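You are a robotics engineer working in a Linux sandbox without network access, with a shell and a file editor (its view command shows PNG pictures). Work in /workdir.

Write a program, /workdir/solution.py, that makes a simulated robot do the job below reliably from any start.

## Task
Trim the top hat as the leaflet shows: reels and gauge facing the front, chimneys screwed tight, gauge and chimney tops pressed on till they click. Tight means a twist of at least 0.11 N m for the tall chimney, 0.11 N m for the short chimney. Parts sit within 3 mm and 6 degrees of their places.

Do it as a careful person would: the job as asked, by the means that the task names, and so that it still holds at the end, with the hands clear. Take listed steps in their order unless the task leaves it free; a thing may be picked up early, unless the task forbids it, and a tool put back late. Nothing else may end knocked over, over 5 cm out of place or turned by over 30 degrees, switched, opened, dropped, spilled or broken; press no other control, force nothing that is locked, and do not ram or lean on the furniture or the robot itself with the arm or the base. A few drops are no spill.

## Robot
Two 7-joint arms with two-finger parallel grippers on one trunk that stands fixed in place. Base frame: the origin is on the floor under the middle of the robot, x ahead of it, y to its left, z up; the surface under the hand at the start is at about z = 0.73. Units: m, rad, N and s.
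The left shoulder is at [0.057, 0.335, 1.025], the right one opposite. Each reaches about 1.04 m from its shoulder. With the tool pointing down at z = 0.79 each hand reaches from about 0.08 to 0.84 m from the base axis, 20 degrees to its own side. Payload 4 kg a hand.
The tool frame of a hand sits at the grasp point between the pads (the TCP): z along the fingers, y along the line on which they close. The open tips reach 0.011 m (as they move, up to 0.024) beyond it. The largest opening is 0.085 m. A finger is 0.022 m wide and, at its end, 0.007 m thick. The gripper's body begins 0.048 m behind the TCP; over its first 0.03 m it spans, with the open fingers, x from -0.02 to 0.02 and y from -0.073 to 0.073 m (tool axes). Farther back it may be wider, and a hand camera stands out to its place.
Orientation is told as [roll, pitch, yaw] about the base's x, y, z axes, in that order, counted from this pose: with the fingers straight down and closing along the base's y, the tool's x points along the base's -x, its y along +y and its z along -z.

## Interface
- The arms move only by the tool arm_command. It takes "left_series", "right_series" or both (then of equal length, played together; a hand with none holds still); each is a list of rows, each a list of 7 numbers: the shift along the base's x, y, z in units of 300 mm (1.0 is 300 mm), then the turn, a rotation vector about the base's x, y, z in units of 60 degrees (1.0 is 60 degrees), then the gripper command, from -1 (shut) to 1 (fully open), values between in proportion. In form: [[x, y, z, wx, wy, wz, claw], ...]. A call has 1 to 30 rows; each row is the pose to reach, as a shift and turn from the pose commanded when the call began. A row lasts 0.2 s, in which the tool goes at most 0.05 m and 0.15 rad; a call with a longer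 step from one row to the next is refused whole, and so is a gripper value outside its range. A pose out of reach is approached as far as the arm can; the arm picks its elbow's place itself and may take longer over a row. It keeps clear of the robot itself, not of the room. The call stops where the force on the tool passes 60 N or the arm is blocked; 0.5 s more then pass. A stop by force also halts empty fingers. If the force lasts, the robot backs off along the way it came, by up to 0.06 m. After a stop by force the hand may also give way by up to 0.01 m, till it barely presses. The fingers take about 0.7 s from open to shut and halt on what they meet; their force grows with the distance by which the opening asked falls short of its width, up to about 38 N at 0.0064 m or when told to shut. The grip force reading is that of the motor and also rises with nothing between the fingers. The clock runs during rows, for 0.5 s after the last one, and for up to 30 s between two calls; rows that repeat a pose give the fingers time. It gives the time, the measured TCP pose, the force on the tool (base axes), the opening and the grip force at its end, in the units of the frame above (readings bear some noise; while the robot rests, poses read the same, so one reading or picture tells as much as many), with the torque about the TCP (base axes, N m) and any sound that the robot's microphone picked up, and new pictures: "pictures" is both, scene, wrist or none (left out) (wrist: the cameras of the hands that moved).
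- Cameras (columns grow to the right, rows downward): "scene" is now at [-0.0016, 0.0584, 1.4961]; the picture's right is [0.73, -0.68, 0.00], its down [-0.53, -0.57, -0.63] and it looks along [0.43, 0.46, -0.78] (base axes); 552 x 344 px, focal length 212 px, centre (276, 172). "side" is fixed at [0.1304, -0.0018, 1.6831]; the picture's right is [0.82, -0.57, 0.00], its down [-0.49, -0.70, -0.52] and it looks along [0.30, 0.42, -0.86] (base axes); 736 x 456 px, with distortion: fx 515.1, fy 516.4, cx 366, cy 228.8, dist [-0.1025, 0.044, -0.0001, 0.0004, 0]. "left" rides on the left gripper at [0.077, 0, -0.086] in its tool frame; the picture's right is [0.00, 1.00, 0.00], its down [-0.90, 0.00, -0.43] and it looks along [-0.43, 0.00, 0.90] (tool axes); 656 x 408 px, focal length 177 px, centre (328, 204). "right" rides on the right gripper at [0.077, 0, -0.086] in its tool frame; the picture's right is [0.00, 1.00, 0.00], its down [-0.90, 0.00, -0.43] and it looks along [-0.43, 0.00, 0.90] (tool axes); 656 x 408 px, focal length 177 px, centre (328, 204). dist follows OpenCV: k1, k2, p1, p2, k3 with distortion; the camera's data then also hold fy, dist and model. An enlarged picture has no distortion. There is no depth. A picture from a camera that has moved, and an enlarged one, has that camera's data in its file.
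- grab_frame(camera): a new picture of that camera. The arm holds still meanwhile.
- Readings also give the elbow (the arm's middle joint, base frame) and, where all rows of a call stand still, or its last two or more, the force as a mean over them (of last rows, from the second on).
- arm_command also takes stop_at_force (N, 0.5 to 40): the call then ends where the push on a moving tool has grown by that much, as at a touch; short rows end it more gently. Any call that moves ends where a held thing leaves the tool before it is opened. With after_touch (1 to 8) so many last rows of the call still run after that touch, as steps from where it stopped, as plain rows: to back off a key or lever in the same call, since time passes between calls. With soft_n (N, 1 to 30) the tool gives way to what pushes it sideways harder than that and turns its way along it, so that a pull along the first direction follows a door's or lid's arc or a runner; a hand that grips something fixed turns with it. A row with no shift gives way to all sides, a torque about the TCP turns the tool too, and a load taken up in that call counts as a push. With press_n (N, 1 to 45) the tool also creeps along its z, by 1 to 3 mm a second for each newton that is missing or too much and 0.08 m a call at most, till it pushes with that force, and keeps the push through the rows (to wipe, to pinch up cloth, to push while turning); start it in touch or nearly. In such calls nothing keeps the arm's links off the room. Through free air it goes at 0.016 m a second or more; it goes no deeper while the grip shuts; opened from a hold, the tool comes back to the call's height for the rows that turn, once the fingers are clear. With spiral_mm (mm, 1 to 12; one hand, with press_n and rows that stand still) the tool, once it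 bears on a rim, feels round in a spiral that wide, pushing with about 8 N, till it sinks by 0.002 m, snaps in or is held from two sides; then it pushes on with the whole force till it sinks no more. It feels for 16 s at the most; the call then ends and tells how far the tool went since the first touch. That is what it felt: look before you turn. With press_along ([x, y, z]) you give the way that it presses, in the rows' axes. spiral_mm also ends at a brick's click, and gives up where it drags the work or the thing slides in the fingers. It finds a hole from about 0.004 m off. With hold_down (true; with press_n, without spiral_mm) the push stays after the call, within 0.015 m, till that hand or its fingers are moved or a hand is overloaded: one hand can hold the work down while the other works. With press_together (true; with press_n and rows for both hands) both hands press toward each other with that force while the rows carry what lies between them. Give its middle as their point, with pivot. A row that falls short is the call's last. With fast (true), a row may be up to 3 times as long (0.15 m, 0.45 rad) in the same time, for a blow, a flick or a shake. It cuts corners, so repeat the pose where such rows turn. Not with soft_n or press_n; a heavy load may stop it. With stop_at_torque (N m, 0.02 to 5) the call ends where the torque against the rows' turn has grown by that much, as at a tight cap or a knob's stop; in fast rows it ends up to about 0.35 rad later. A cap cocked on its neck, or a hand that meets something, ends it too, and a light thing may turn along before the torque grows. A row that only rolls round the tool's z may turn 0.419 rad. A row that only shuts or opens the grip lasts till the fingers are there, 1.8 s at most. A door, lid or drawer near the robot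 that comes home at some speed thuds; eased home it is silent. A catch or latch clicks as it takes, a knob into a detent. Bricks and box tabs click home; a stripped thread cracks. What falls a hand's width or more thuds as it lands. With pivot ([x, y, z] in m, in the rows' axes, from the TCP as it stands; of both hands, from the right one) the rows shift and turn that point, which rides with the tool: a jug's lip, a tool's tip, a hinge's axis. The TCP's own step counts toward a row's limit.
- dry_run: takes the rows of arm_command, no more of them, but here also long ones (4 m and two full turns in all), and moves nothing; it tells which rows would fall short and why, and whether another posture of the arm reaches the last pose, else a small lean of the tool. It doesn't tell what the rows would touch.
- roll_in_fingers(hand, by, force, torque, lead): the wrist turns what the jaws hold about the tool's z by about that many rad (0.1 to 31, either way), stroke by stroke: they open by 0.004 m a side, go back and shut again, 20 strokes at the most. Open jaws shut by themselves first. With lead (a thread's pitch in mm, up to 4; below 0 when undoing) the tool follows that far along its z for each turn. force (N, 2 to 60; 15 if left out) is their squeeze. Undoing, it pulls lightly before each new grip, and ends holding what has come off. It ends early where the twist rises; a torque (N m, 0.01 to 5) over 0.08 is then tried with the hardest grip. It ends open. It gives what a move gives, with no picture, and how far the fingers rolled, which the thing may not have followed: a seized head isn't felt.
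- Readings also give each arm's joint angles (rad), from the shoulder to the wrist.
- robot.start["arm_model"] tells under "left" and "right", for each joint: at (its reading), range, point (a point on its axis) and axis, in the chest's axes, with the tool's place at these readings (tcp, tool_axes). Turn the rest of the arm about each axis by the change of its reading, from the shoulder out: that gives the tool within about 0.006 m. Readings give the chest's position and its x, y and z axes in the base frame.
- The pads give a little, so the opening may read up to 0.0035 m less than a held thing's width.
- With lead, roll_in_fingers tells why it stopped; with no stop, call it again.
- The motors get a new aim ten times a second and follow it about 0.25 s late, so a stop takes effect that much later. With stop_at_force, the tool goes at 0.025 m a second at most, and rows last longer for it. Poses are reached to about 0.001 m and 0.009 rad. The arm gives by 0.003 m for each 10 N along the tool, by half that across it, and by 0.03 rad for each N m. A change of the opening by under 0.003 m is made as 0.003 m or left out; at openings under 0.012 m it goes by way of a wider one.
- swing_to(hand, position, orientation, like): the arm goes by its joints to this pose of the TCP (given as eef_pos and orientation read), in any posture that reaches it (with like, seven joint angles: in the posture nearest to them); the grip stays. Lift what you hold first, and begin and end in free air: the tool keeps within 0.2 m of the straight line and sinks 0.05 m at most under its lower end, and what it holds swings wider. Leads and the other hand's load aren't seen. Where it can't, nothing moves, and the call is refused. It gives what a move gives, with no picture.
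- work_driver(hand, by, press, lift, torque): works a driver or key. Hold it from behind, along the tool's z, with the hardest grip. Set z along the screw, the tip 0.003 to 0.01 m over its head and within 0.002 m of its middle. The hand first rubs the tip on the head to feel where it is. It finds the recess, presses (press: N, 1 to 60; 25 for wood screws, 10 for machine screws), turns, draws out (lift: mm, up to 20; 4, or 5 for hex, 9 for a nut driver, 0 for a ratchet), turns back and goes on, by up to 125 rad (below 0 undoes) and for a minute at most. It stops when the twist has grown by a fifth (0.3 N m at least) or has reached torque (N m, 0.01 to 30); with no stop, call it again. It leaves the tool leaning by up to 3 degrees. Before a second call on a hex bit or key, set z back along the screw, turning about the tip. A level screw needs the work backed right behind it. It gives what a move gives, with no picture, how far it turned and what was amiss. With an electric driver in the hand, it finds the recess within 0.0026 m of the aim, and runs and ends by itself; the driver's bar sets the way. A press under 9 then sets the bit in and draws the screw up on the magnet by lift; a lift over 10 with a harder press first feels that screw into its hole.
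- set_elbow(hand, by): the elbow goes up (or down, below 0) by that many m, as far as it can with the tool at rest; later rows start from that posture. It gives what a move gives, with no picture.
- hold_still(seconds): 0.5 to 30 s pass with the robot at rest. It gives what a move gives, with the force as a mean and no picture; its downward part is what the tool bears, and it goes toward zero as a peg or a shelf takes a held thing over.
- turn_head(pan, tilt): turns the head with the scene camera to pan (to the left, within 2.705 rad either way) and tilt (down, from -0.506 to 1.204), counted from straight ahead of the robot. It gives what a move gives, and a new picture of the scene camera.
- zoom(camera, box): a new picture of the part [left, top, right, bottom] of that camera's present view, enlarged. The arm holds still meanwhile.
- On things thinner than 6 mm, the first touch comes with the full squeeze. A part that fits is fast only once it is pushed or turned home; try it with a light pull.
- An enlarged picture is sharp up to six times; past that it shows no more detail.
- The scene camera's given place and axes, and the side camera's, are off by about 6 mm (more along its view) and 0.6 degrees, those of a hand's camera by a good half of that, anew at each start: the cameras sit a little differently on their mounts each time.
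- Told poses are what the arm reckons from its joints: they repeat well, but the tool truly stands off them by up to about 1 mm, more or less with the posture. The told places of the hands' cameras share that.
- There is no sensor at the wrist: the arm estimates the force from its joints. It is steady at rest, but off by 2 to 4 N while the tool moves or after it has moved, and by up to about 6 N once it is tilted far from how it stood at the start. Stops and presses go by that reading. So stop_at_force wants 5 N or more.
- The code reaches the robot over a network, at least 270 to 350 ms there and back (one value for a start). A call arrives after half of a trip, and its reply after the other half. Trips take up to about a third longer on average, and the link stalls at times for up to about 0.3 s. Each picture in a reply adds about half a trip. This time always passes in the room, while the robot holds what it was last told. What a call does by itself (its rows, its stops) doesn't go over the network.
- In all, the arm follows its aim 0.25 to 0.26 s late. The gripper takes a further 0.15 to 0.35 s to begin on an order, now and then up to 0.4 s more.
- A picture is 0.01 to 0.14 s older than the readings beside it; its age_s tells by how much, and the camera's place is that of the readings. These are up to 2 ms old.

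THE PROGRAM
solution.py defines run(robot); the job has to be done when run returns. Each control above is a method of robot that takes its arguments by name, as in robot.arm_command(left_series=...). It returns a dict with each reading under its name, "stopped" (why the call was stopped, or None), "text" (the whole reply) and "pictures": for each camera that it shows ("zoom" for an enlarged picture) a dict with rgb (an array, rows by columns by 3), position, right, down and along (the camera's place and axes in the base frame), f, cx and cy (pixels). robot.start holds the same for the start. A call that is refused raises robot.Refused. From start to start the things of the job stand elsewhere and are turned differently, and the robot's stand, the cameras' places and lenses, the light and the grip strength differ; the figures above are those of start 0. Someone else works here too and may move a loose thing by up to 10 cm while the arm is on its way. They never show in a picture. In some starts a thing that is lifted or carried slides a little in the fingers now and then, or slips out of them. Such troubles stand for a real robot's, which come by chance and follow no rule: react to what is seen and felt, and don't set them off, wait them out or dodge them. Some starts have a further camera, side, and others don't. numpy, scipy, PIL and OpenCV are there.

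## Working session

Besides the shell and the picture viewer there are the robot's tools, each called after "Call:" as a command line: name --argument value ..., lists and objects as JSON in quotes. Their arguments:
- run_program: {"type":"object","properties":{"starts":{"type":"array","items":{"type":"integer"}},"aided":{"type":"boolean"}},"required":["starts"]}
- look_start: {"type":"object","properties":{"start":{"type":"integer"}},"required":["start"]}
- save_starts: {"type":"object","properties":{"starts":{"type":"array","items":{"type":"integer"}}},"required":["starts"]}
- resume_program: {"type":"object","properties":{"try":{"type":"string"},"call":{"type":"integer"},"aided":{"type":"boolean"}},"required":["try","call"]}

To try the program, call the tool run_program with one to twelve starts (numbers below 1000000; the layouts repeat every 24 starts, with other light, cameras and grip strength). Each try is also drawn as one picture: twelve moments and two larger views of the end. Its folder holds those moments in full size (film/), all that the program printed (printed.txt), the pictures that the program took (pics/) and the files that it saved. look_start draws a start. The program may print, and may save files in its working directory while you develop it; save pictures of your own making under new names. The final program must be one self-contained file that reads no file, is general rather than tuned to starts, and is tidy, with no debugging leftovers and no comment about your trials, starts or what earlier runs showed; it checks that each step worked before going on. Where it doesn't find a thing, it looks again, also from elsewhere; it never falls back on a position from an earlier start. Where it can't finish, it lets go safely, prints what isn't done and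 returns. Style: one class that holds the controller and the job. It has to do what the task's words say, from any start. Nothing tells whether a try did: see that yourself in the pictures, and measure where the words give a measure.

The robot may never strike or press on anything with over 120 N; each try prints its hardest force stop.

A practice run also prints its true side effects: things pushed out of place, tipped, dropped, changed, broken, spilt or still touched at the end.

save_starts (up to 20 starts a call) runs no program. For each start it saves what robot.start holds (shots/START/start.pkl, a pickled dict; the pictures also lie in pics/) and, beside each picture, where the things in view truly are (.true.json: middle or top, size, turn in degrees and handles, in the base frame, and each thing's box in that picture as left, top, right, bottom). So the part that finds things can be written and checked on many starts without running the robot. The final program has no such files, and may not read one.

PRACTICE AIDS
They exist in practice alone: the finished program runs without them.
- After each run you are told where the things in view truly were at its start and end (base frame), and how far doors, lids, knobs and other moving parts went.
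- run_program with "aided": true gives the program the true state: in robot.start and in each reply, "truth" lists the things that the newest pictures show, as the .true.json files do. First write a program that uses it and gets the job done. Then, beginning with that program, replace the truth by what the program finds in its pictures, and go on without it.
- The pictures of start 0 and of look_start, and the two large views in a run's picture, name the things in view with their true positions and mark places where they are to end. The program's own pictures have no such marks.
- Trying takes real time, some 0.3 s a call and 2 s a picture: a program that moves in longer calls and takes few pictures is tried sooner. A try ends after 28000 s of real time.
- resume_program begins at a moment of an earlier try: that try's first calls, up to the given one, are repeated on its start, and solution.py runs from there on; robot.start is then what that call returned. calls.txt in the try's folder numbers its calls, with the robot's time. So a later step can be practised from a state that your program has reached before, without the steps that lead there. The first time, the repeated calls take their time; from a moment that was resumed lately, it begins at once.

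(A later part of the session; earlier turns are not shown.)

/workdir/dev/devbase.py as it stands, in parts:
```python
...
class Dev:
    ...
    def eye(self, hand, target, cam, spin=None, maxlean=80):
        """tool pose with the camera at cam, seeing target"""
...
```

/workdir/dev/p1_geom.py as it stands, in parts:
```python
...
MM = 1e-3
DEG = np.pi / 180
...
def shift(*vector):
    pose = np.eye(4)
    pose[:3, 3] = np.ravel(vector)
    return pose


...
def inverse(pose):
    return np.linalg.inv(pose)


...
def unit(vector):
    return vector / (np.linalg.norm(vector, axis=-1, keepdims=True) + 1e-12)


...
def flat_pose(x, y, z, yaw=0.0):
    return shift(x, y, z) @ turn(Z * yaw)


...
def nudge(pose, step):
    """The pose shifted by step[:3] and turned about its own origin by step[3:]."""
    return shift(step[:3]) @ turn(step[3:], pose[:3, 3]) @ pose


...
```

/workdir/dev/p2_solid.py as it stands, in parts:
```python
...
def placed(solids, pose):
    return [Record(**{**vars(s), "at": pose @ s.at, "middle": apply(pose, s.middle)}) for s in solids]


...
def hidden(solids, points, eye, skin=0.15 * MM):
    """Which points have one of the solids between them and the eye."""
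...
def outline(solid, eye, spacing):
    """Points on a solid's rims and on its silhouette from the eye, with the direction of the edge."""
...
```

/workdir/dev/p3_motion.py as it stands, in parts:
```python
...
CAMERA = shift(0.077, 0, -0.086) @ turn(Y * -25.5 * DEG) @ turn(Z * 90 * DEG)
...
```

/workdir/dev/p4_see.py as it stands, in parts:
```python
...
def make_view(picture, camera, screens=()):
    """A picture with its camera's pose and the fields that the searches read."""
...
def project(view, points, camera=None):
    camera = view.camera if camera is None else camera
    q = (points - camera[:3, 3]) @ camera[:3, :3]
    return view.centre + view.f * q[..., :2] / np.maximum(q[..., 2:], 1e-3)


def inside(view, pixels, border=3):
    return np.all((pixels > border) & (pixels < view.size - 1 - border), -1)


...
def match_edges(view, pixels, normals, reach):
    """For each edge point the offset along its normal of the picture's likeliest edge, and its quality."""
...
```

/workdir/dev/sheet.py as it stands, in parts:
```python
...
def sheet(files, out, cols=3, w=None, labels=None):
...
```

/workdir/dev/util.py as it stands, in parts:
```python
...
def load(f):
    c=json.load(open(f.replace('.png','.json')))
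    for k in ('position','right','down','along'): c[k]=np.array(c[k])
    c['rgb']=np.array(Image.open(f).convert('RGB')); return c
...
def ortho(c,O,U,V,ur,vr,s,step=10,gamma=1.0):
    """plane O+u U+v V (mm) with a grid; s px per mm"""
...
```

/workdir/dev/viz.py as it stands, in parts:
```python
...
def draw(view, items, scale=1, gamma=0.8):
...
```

View /workdir/dev/a.png

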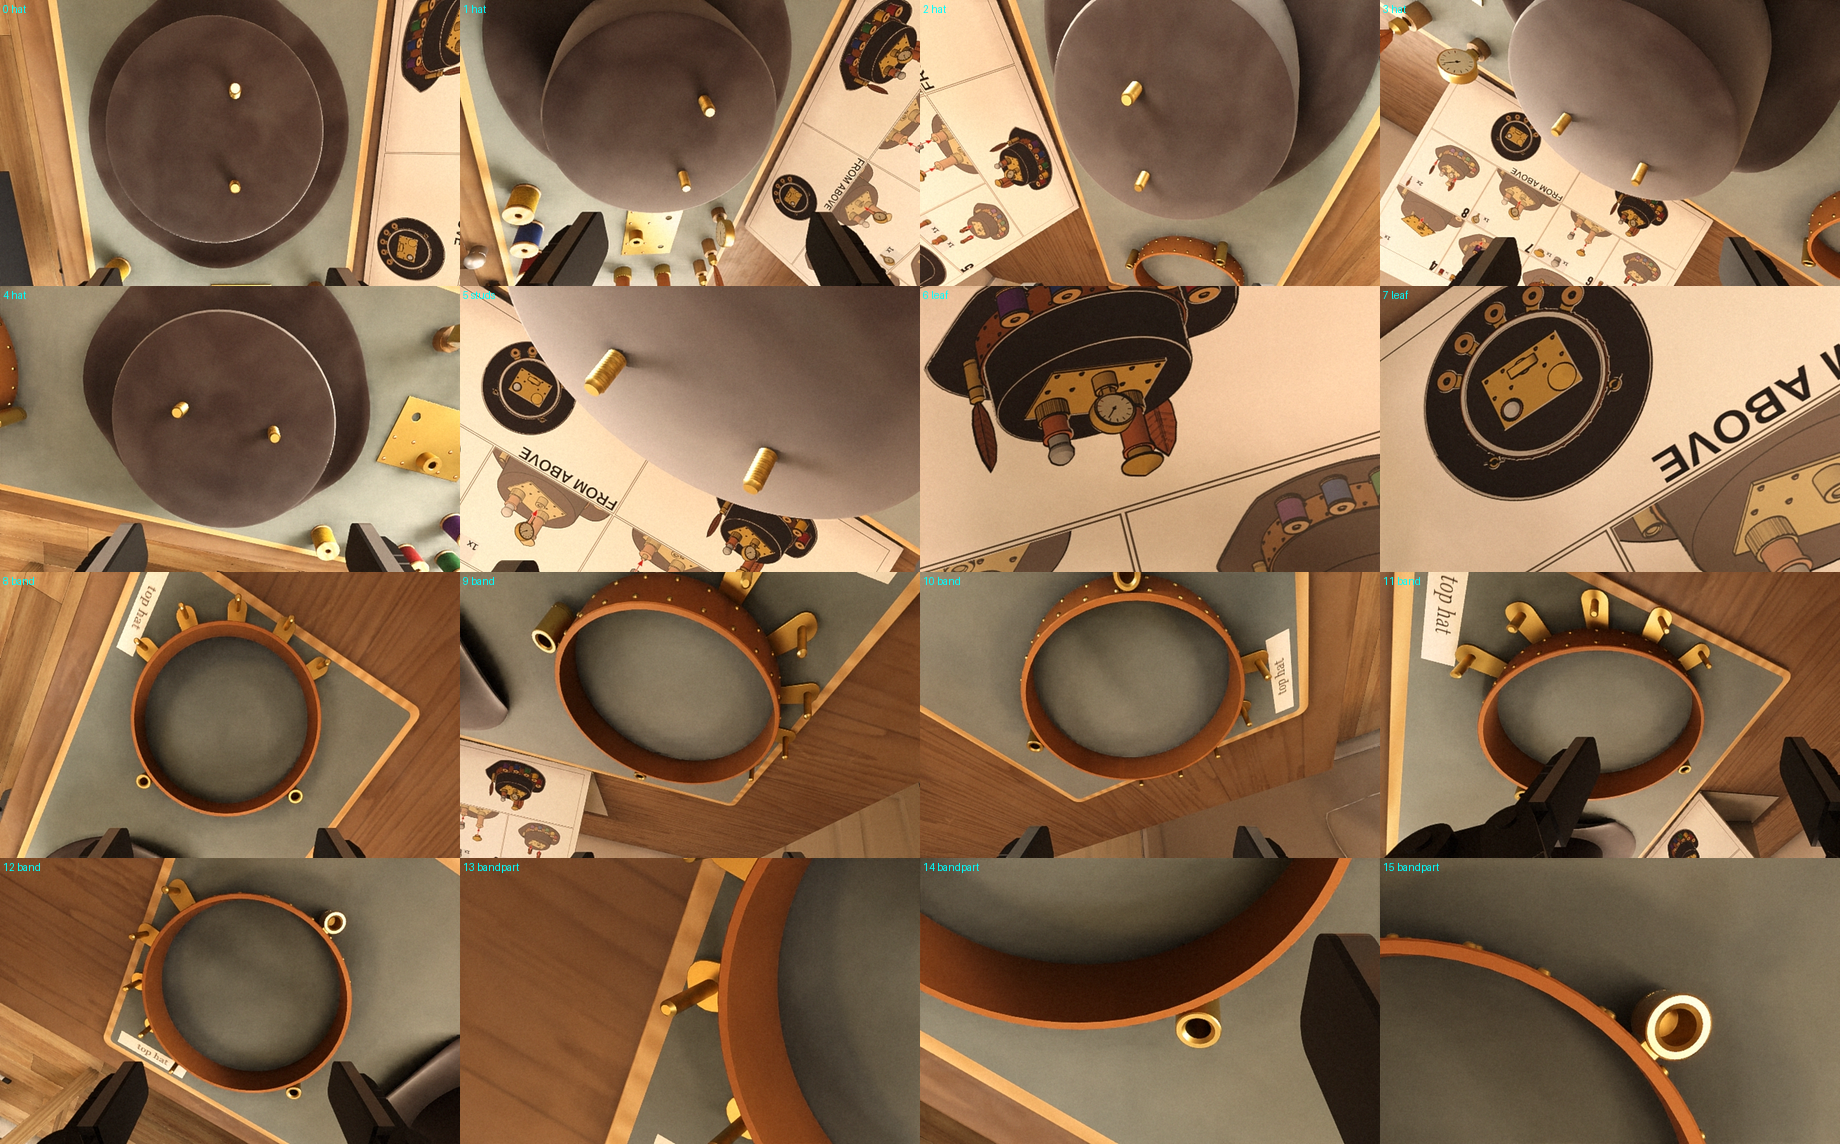

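View /workdir/dev/b.png

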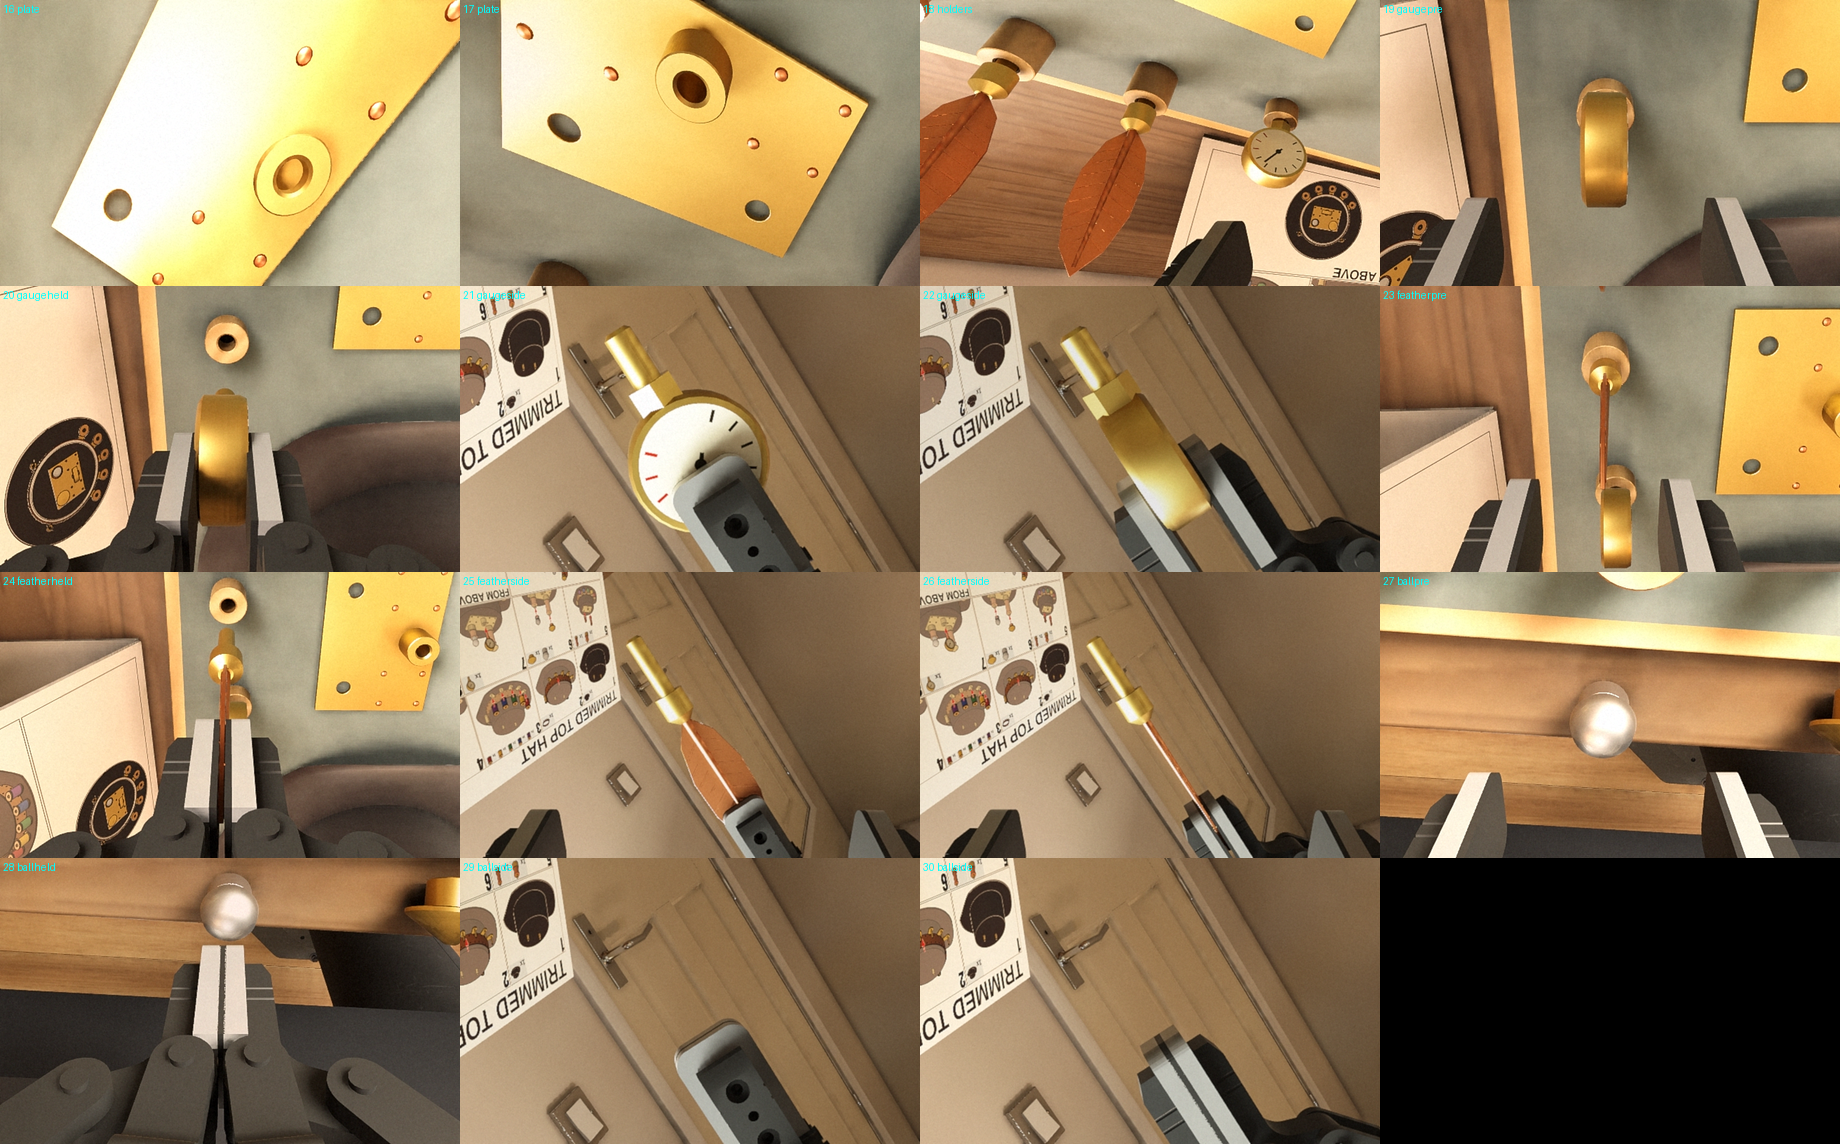

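```bash
cd /workdir && cat > dev/bundle.py <<'E'
for f in ('p1_geom','p2_solid','p3_motion','p4_see','viz'): exec(open(f'/workdir/dev/{f}.py').read())
COUNTS=None; MODE=None
def _n(n):
    if MODE=='rec': COUNTS.append(n); return n
    if MODE=='play': return COUNTS.pop(0)
    return n
def circle(radius, z, spacing):
    angle = np.linspace(0, 2 * np.pi, _n(max(8, int(2 * np.pi * radius / spacing))), endpoint=False)
    c, s = np.cos(angle), np.sin(angle)
    return np.column_stack([radius * c, radius * s, z + 0 * c]), np.column_stack([-s, c, 0 * c])
def segment(start, end, spacing):
    count = _n(int(np.linalg.norm(end - start) / spacing + 0.5))
    share = (np.arange(count)[:, None] + 0.5) / max(count, 1)
    return start + share * (end - start), np.tile(unit(end - start), (count, 1))
def allpts(solids,eye,sp):
    L=[outline(s,eye,sp) for s in solids if s.stuff]
    return [np.concatenate(c) for c in zip(*L)]
def bundle(items,p0,sig,reaches):
    """items: (view, solids(p), camera(p))"""
    global MODE,COUNTS
    keys=list(sig); p=dict(p0)
    for reach in reaches:
        J=[];E=[];Q=[]
        for v,sf,cf in items:
            cam=cf(p); v.camera=cam; eye=cam[:3,3]; S=sf(p); sp=3*np.linalg.norm(S[0].middle-eye)/v.f
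            MODE='rec';COUNTS=[]; P,D=allpts(S,eye,sp); C=list(COUNTS); MODE=None
            px=project(v,P); t=unit(project(v,P+D*1e-4)-px); n=t[:,::-1]*(1,-1)
            k=~hidden(S+list(v.screens),P,eye)&inside(v,px,2*reach+3)
            off,q=match_edges(v,px[k],n[k],reach); j=np.zeros((k.sum(),len(keys)))
            for i,key in enumerate(keys):
                p2=dict(p); p2[key]+=sig[key]*1e-3; c2=cf(p2)
                MODE='play';COUNTS=list(C); P2,_=allpts(sf(p2),c2[:3,3],sp); MODE=None
                j[:,i]=np.sum((project(v,P2[k],c2)-px[k])*n[k],1)*1e3
            J.append(j);E.append(-off);Q.append(q)
        J=np.concatenate(J);E=np.concatenate(E);Q=np.concatenate(Q)
        x=np.array([(p[k]-p0[k])/sig[k] for k in keys]); st=0*x
        for _ in range(8):
            w=0.15*Q/(1+((E+J@st)/(0.6*reach))**2)**2; A=J.T@(J*w[:,None])+np.eye(len(x))
            st=-np.linalg.solve(A,J.T@(w*E)+x)
        for k,s in zip(keys,st): p[k]+=s*sig[k]
    sd=np.sqrt(np.diag(np.linalg.inv(A)))
    print(' '.join(f"{k}={p[k]:.2f}({s*sig[k]:.2f})" for k,s in zip(keys,sd)), 'rms',np.sqrt(np.sum(w*(E+J@st)**2)/w.sum()))
    return p
def at(x,y,z=0,yaw=0): return flat_pose(x*MM,y*MM,z*MM,yaw*DEG)
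def pol(r,a): return at(r*np.cos(a*DEG),r*np.sin(a*DEG),0,a)
def camf(s): return lambda p: s['tool']@nudge(CAMERA,np.array([p['c%d'%i] for i in range(6)])*1e-3)
E
cat > dev/e2.py <<'E'
exec(open('/workdir/dev/bundle.py').read())
S=pickle.load(open('runs/008_start6/shots.pkl','rb'))
V={i:make_view(S[i],S[i]['tool']@CAMERA) for i in range(19)}
H=flat_pose(0.45,0.5,0.739,-90*DEG)
def hat(p):
    t=p['top']
    return placed([rod(p['R'],4,t,'felt',rims='top')]+[s for x in (-p['sx'],p['sx']) for s in (rod(p['sr'],t,p['sh']-0.8,'brass',at=at(x,p['sy']),rims='foot'),rod(p['sr'],p['sh']-0.8,p['sh'],'brass',top=p['sr']-0.8,at=at(x,p['sy']),rims='top'))],H@at(p['hx'],p['hy'],0,p['hyaw']))
def band(p):
    s=[rod(p['ro'],0,p['bh'],'leather',bore=p['ri'])]
    for k in range(-2,3):
        A=pol(p['pr'],-90+k*p['pa']); s+=[rod(p['pw'],p['tz'],p['ph'],'brass',at=A),rod(p['tw'],0,p['tz'],'brass',at=A,rims='top'),box((-22,0),(-p['tw'],p['tw']),(0,p['tz']),None,A)]
    for a in (p['ta'],180-p['ta']): s.append(rod(p['to'],0,p['th'],'brass',bore=p['ti'],at=pol(p['tr'],a)))
    return placed(s,at(p['bx'],p['by'],739,p['byaw']))
def plate(p):
    s=[box((-p['px'],p['px']),(-p['py'],p['py']),(0,p['pt']),'brass'),rod(p['br'],p['pt'],p['bz'],'brass',bore=p['bb'],at=at(0,p['byy']))]
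    s+=[rod(p['hr'],p['pt'],p['pt']+0.1,'hole',at=at(x,p['hyy']),rims='top') for x in (-p['hxx'],p['hxx'])]
    return placed(s,at(p['plx'],p['ply'],739,p['plyaw']))
p=dict(top=96,R=83,sx=34,sy=20,sr=4,sh=110,hx=0,hy=0,hyaw=0,**{'c%d'%i:0 for i in range(6)})
sig=dict(top=3,R=3,sx=2,sy=2,sr=.5,sh=.5,hx=.5,hy=.5,hyaw=.3,c0=4,c1=4,c2=4,c3=8,c4=8,c5=8)
items=[(V[i],hat,camf(S[i])) for i in range(6)]
p=bundle(items,p,sig,(15,12,9,6,4,3,2,1.5))
B=at(431,821,739,-156)@at(0,13.5)
p.update(ro=88,ri=84,bh=30,pr=110,pa=28,pw=2.5,ph=33,tz=2,tw=10,ta=30,to=8,ti=5,th=32,tr=97,bx=B[0,3]*1e3,by=B[1,3]*1e3,byaw=-156)
p.update(px=52,py=38,pt=2.5,br=10,bz=19,bb=5.5,byy=-19,hr=4.5,hyy=21,hxx=34,plx=476,ply=275,plyaw=-90)
sb=dict(ro=3,ri=3,bh=3,pr=3,pa=2,pw=.5,ph=2,tz=1,tw=2,ta=3,to=1,ti=1,th=2,tr=3,bx=3,by=3,byaw=1)
sp=dict(px=1,py=1,pt=1,br=.5,bz=1,bb=1,byy=2,hr=1,hyy=2,hxx=2,plx=1,ply=1,plyaw=1)
bi=[(V[i],band,camf(S[i])) for i in (8,9,10,12,13,14,15)]; pi=[(V[i],plate,camf(S[i])) for i in (16,17,4)]
p=bundle(bi[:4],p,sb,(10,8,6,4,3)); p=bundle(pi,p,sp,(15,10,8,6,4))
p=bundle(items+bi+pi,p,{**sig,**sb,**sp},(4,3,2,1.5))
pickle.dump(p,open('dev/p6.pkl','wb'))
print(np.round(inverse(S[0]['tool'])@np.vstack([np.column_stack([S[0][k] for k in ('right','down','along','position')]),[0,0,0,1]])-CAMERA,4))
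sheet([draw(v,[([s for s in sf(p)],np.eye(4))]) if 0 else draw(v,[(placed(sf(p),shift(-sf(p)[0].middle)),shift(sf(p)[0].middle))]) for v,sf,_ in [items[1],items[5],*bi[:2],bi[3],bi[4],bi[6],*pi[:2]]],'dev/a.png',3,620)
E
time python3 dev/e2.py
```

```text
top=90.57(0.24) R=85.39(0.30) sx=34.43(0.15) sy=15.75(0.19) sr=3.93(0.07) sh=110.22(0.29) hx=0.35(0.08) hy=0.04(0.10) hyaw=-0.09(0.22) c0=-1.39(0.53) c1=2.36(0.59) c2=2.42(0.74) c3=0.19(2.30) c4=-2.95(2.02) c5=0.15(2.58) rms 0.39777750636718273
ro=89.87(0.05) ri=89.89(0.05) bh=34.82(0.09) pr=113.61(0.13) pa=26.02(0.04) pw=2.59(0.09) ph=28.51(0.46) tz=2.54(0.34) tw=9.62(0.15) ta=30.91(0.22) to=6.23(0.21) ti=6.04(0.34) th=34.67(0.49) tr=95.87(0.22) bx=436.42(0.05) by=807.50(0.05) byaw=-155.76(0.06) rms 0.6932895866903209
px=51.93(0.06) py=38.03(0.04) pt=4.18(0.11) br=9.91(0.04) bz=19.30(0.19) bb=4.72(0.07) byy=-21.79(0.08) hr=4.92(0.07) hyy=19.99(0.11) hxx=33.95(0.10) plx=474.92(0.05) ply=274.46(0.03) plyaw=-89.94(0.06) rms 0.9088874954452537
top=89.81(0.14) R=85.25(0.14) sx=34.39(0.18) sy=15.65(0.20) sr=3.92(0.12) sh=110.11(0.27) hx=-0.31(0.07) hy=0.14(0.08) hyaw=-0.29(0.22) c0=-3.13(0.16) c1=2.33(0.17) c2=3.33(0.35) c3=-1.21(0.61) c4=5.24(0.64) c5=13.88(1.28) ro=89.92(0.13) ri=89.93(0.13) bh=33.23(0.08) pr=113.71(0.19) pa=26.02(0.04) pw=2.73(0.05) ph=27.23(0.33) tz=2.26(0.27) tw=9.43(0.10) ta=30.87(0.09) to=6.32(0.08) ti=6.31(0.15) th=33.44(0.32) tr=96.00(0.16) bx=435.89(0.07) by=807.82(0.06) byaw=-156.80(0.08) px=51.77(0.10) py=37.78(0.08) pt=3.99(0.19) br=9.85(0.05) bz=19.45(0.29) bb=4.22(0.10) byy=-21.83(0.09) hr=4.88(0.08) hyy=19.85(0.13) hxx=33.85(0.12) plx=473.86(0.16) ply=275.00(0.15) plyaw=-90.89(0.10) rms 0.36133551734517066
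[[ 0.0012  0.0007 -0.0013  0.0002]
 [ 0.      0.0006  0.0016  0.0004]
 [-0.0012 -0.0013 -0.0006  0.0009]
 [ 0.      0.      0.      0.    ]]
real	0m7.827s
user	0m8.684s
sys	0m0.244s
```

View /workdir/dev/a.png

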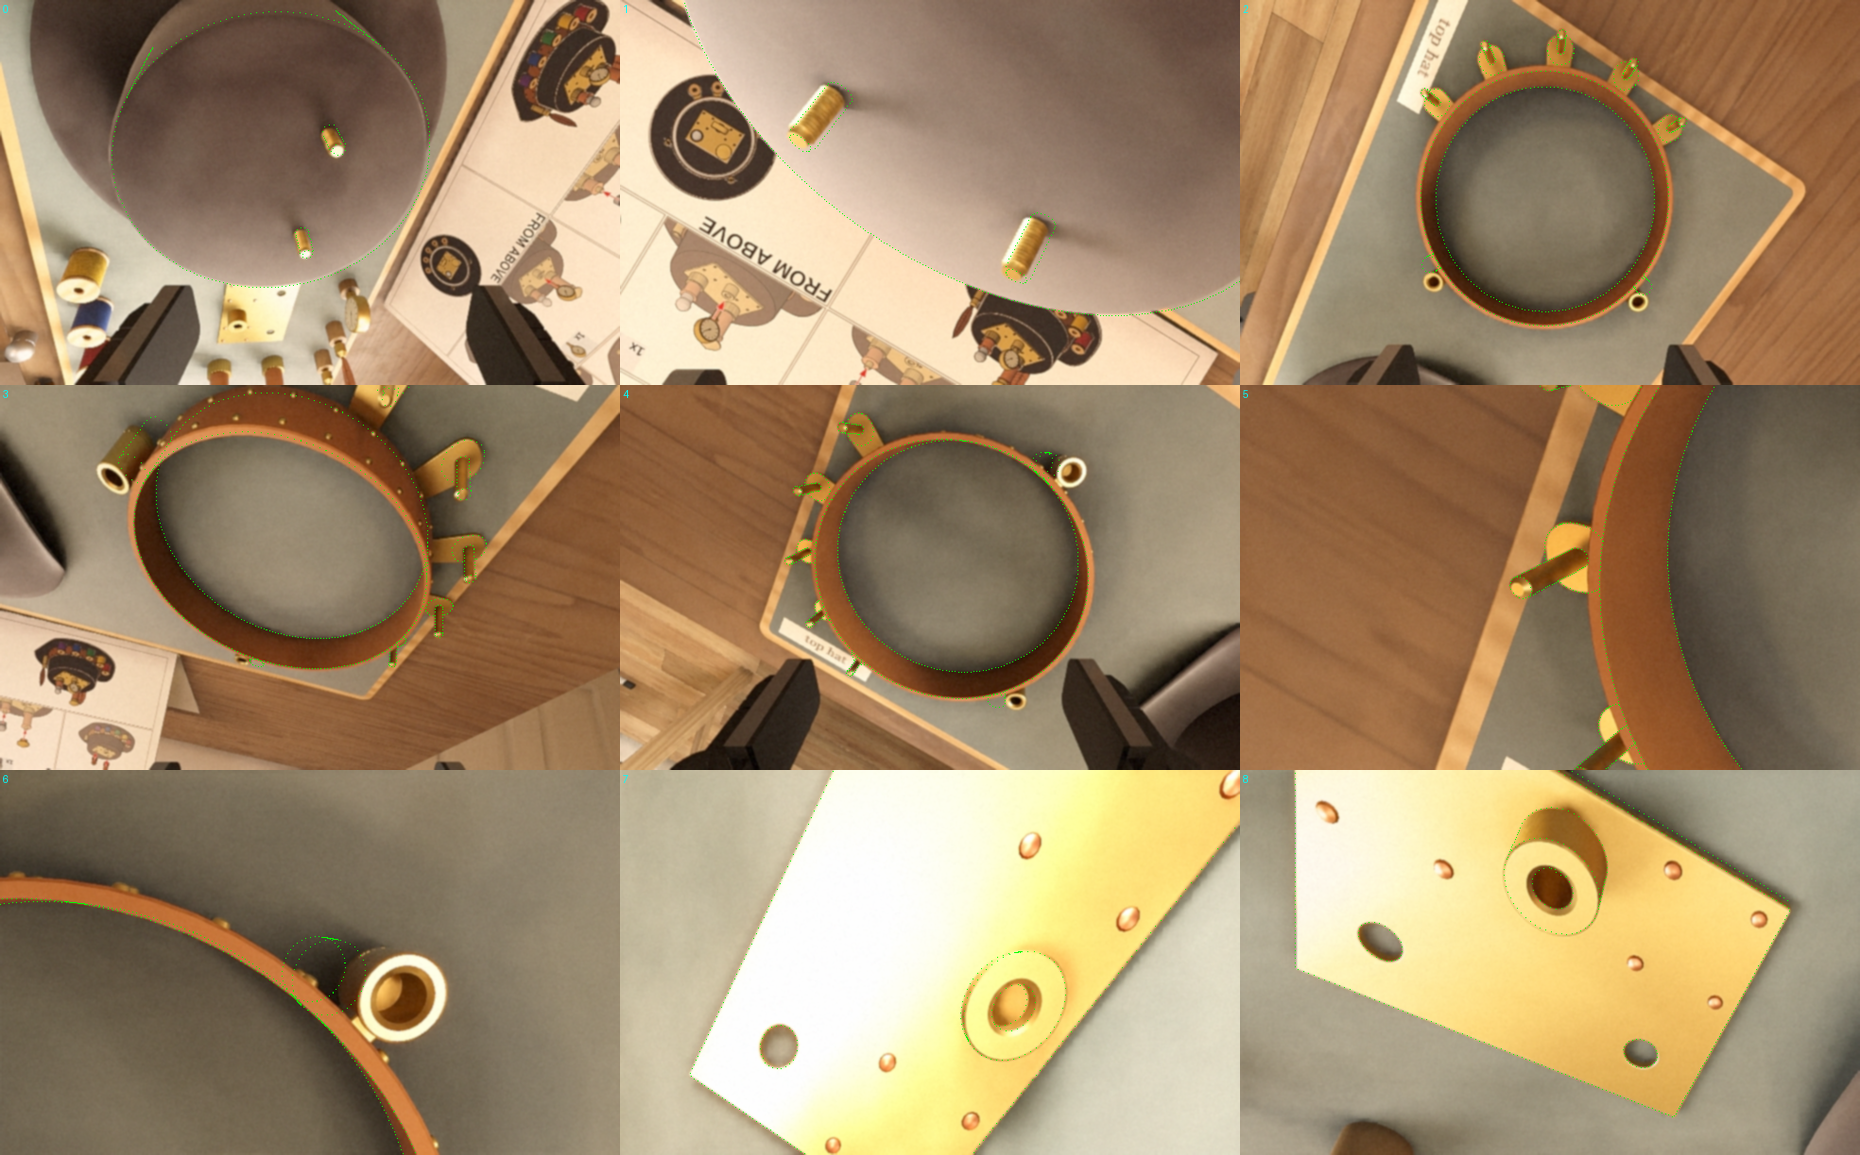

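```bash
cd /workdir && sed -i "s/rod(p\['R'\],4,t,'felt',rims='top')/rod(p['R0'],4,t,'felt',top=p['R'],rims='top')/; s/p=dict(top=96,R=83,sx=34,sy=20/p=dict(top=90,R=85,R0=88,sx=34,sy=16/; s/sig=dict(top=3,R=3,/sig=dict(top=3,R=3,R0=3,/; s/ro=88,ri=84,bh=30,pr=110,pa=28,pw=2.5,ph=33,tz=2,tw=10,ta=30,to=8,ti=5,th=32,tr=97/ro=94,ri=90,bh=34,pr=114,pa=26,pw=2.7,ph=28,tz=2.5,tw=9.5,ta=35,to=8.5,ti=6,th=34,tr=104/; s/at(0,13.5)/at(0,15)/; s/(10,8,6,4,3))/(5,4,3,2))/; s/pt=2.5,br=10,bz=19,bb=5.5,byy=-19,hr=4.5,hyy=21/pt=4,br=10,bz=19,bb=4.5,byy=-22,hr=5,hyy=20/; s/plx=476/plx=475/" dev/e2.py; python3 dev/e2.py
```

```text
top=90.40(0.23) R=85.16(0.29) R0=91.15(0.44) sx=34.32(0.15) sy=15.58(0.18) sr=3.94(0.07) sh=110.12(0.28) hx=0.39(0.08) hy=0.09(0.10) hyaw=-0.10(0.22) c0=-1.30(0.53) c1=2.23(0.56) c2=3.19(0.71) c3=-0.15(2.13) c4=-3.89(2.01) c5=-0.86(2.55) rms 0.4041161781135102
ro=92.89(0.06) ri=89.69(0.06) bh=34.50(0.11) pr=113.51(0.14) pa=25.99(0.04) pw=2.66(0.10) ph=27.93(0.50) tz=2.64(0.37) tw=9.56(0.16) ta=37.91(0.11) to=7.35(0.12) ti=5.12(0.23) th=34.76(0.31) tr=101.41(0.15) bx=436.50(0.05) by=807.35(0.06) byaw=-155.71(0.05) rms 0.5706426132782658
px=51.82(0.06) py=37.93(0.04) pt=4.07(0.11) br=9.89(0.04) bz=19.03(0.19) bb=4.64(0.08) byy=-21.76(0.07) hr=4.91(0.07) hyy=19.93(0.11) hxx=33.87(0.10) plx=475.11(0.05) ply=274.75(0.03) plyaw=-89.88(0.06) rms 0.9045244909160143
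top=89.72(0.15) R=84.98(0.15) R0=91.69(0.37) sx=34.24(0.16) sy=15.54(0.18) sr=3.90(0.10) sh=110.05(0.23) hx=-0.04(0.08) hy=0.13(0.08) hyaw=-0.30(0.20) c0=-3.03(0.17) c1=2.14(0.19) c2=4.11(0.36) c3=-1.26(0.69) c4=3.95(0.70) c5=8.45(1.35) ro=92.52(0.13) ri=89.62(0.13) bh=33.29(0.10) pr=113.51(0.19) pa=25.99(0.04) pw=2.72(0.05) ph=27.01(0.34) tz=2.16(0.26) tw=9.38(0.10) ta=38.00(0.04) to=7.24(0.04) ti=5.41(0.05) th=33.33(0.18) tr=101.61(0.16) bx=436.16(0.07) by=807.60(0.06) byaw=-156.41(0.08) px=51.63(0.10) py=37.68(0.08) pt=4.04(0.19) br=9.83(0.05) bz=19.27(0.28) bb=4.20(0.09) byy=-21.76(0.09) hr=4.86(0.08) hyy=19.79(0.13) hxx=33.76(0.12) plx=474.40(0.17) ply=275.27(0.16) plyaw=-90.54(0.10) rms 0.41022285262169894
[[ 0.0012  0.0007 -0.0013  0.0002]
 [ 0.      0.0006  0.0016  0.0004]
 [-0.0012 -0.0013 -0.0006  0.0009]
 [ 0.      0.      0.      0.    ]]
```

View /workdir/dev/a.png

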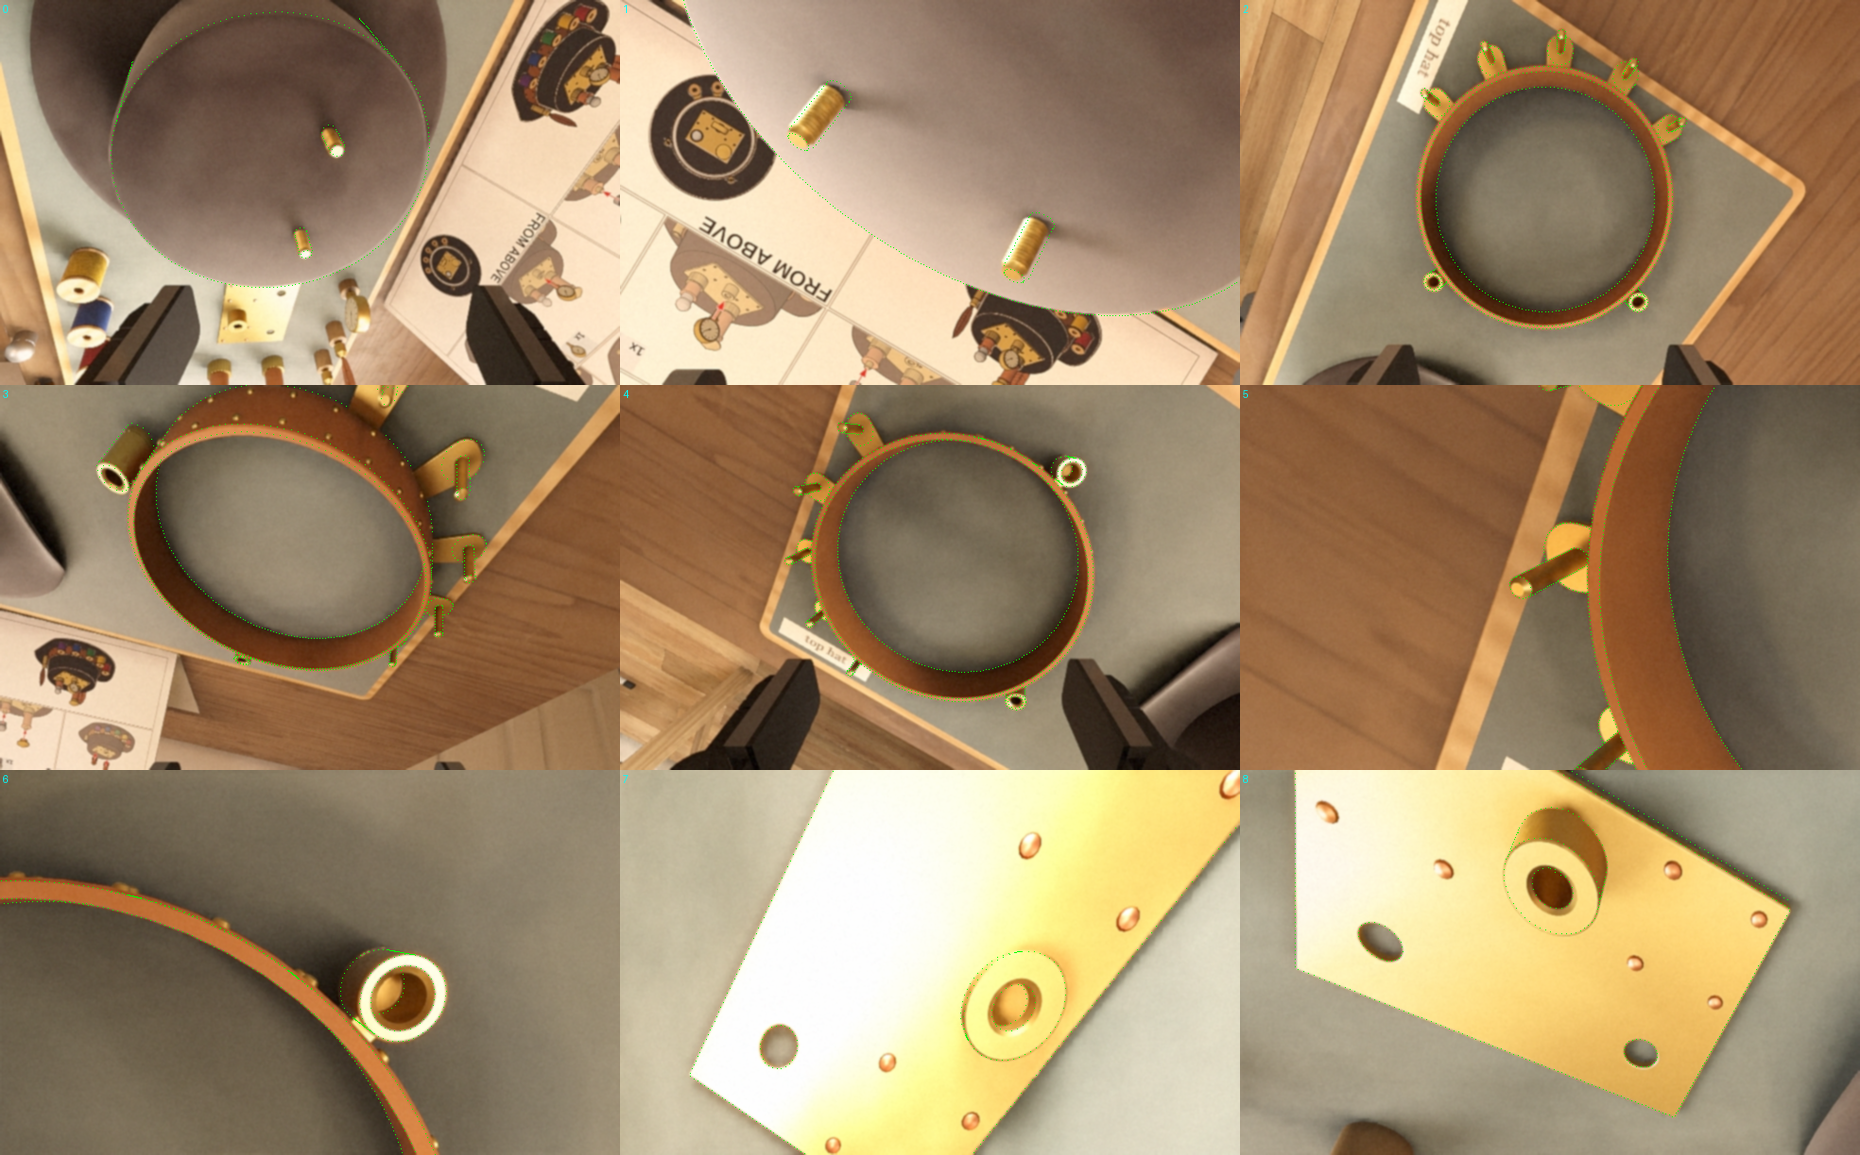

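```bash
cd /workdir && cat > dev/e3.py <<'E'
exec(open('/workdir/dev/bundle.py').read())
S=pickle.load(open('runs/008_start6/shots.pkl','rb')); p=pickle.load(open('dev/p6.pkl','rb'))
ims=[]
for i,top in ((21,0.06-0.018+0.024),(22,0.066),(25,0.122-0.006),(26,0.116)):
    s=S[i]; T=s['other']; O=T[:3,3]-Z*top; U=unit(np.cross(O-s['position'],Z))
    ims.append(ortho(s,O,U,Z,(-24,24),(-6,66) if i<23 else (-6,124),11 if i<23 else 6.2,5 if i<23 else 10))
def cal(s):
    C=camf(s)(p); s=dict(s); s['right'],s['down'],s['along'],s['position']=C[:3].T; return s
s=cal(S[18]); 
ims.append(ortho(s,[0.575,0.245,0.739],[0,-1,0],Z,(-24,24),(-6,128),6,10))
sheet(ims,'dev/a.png',5)
E
python3 dev/e3.py
```

```text
(no output)
```

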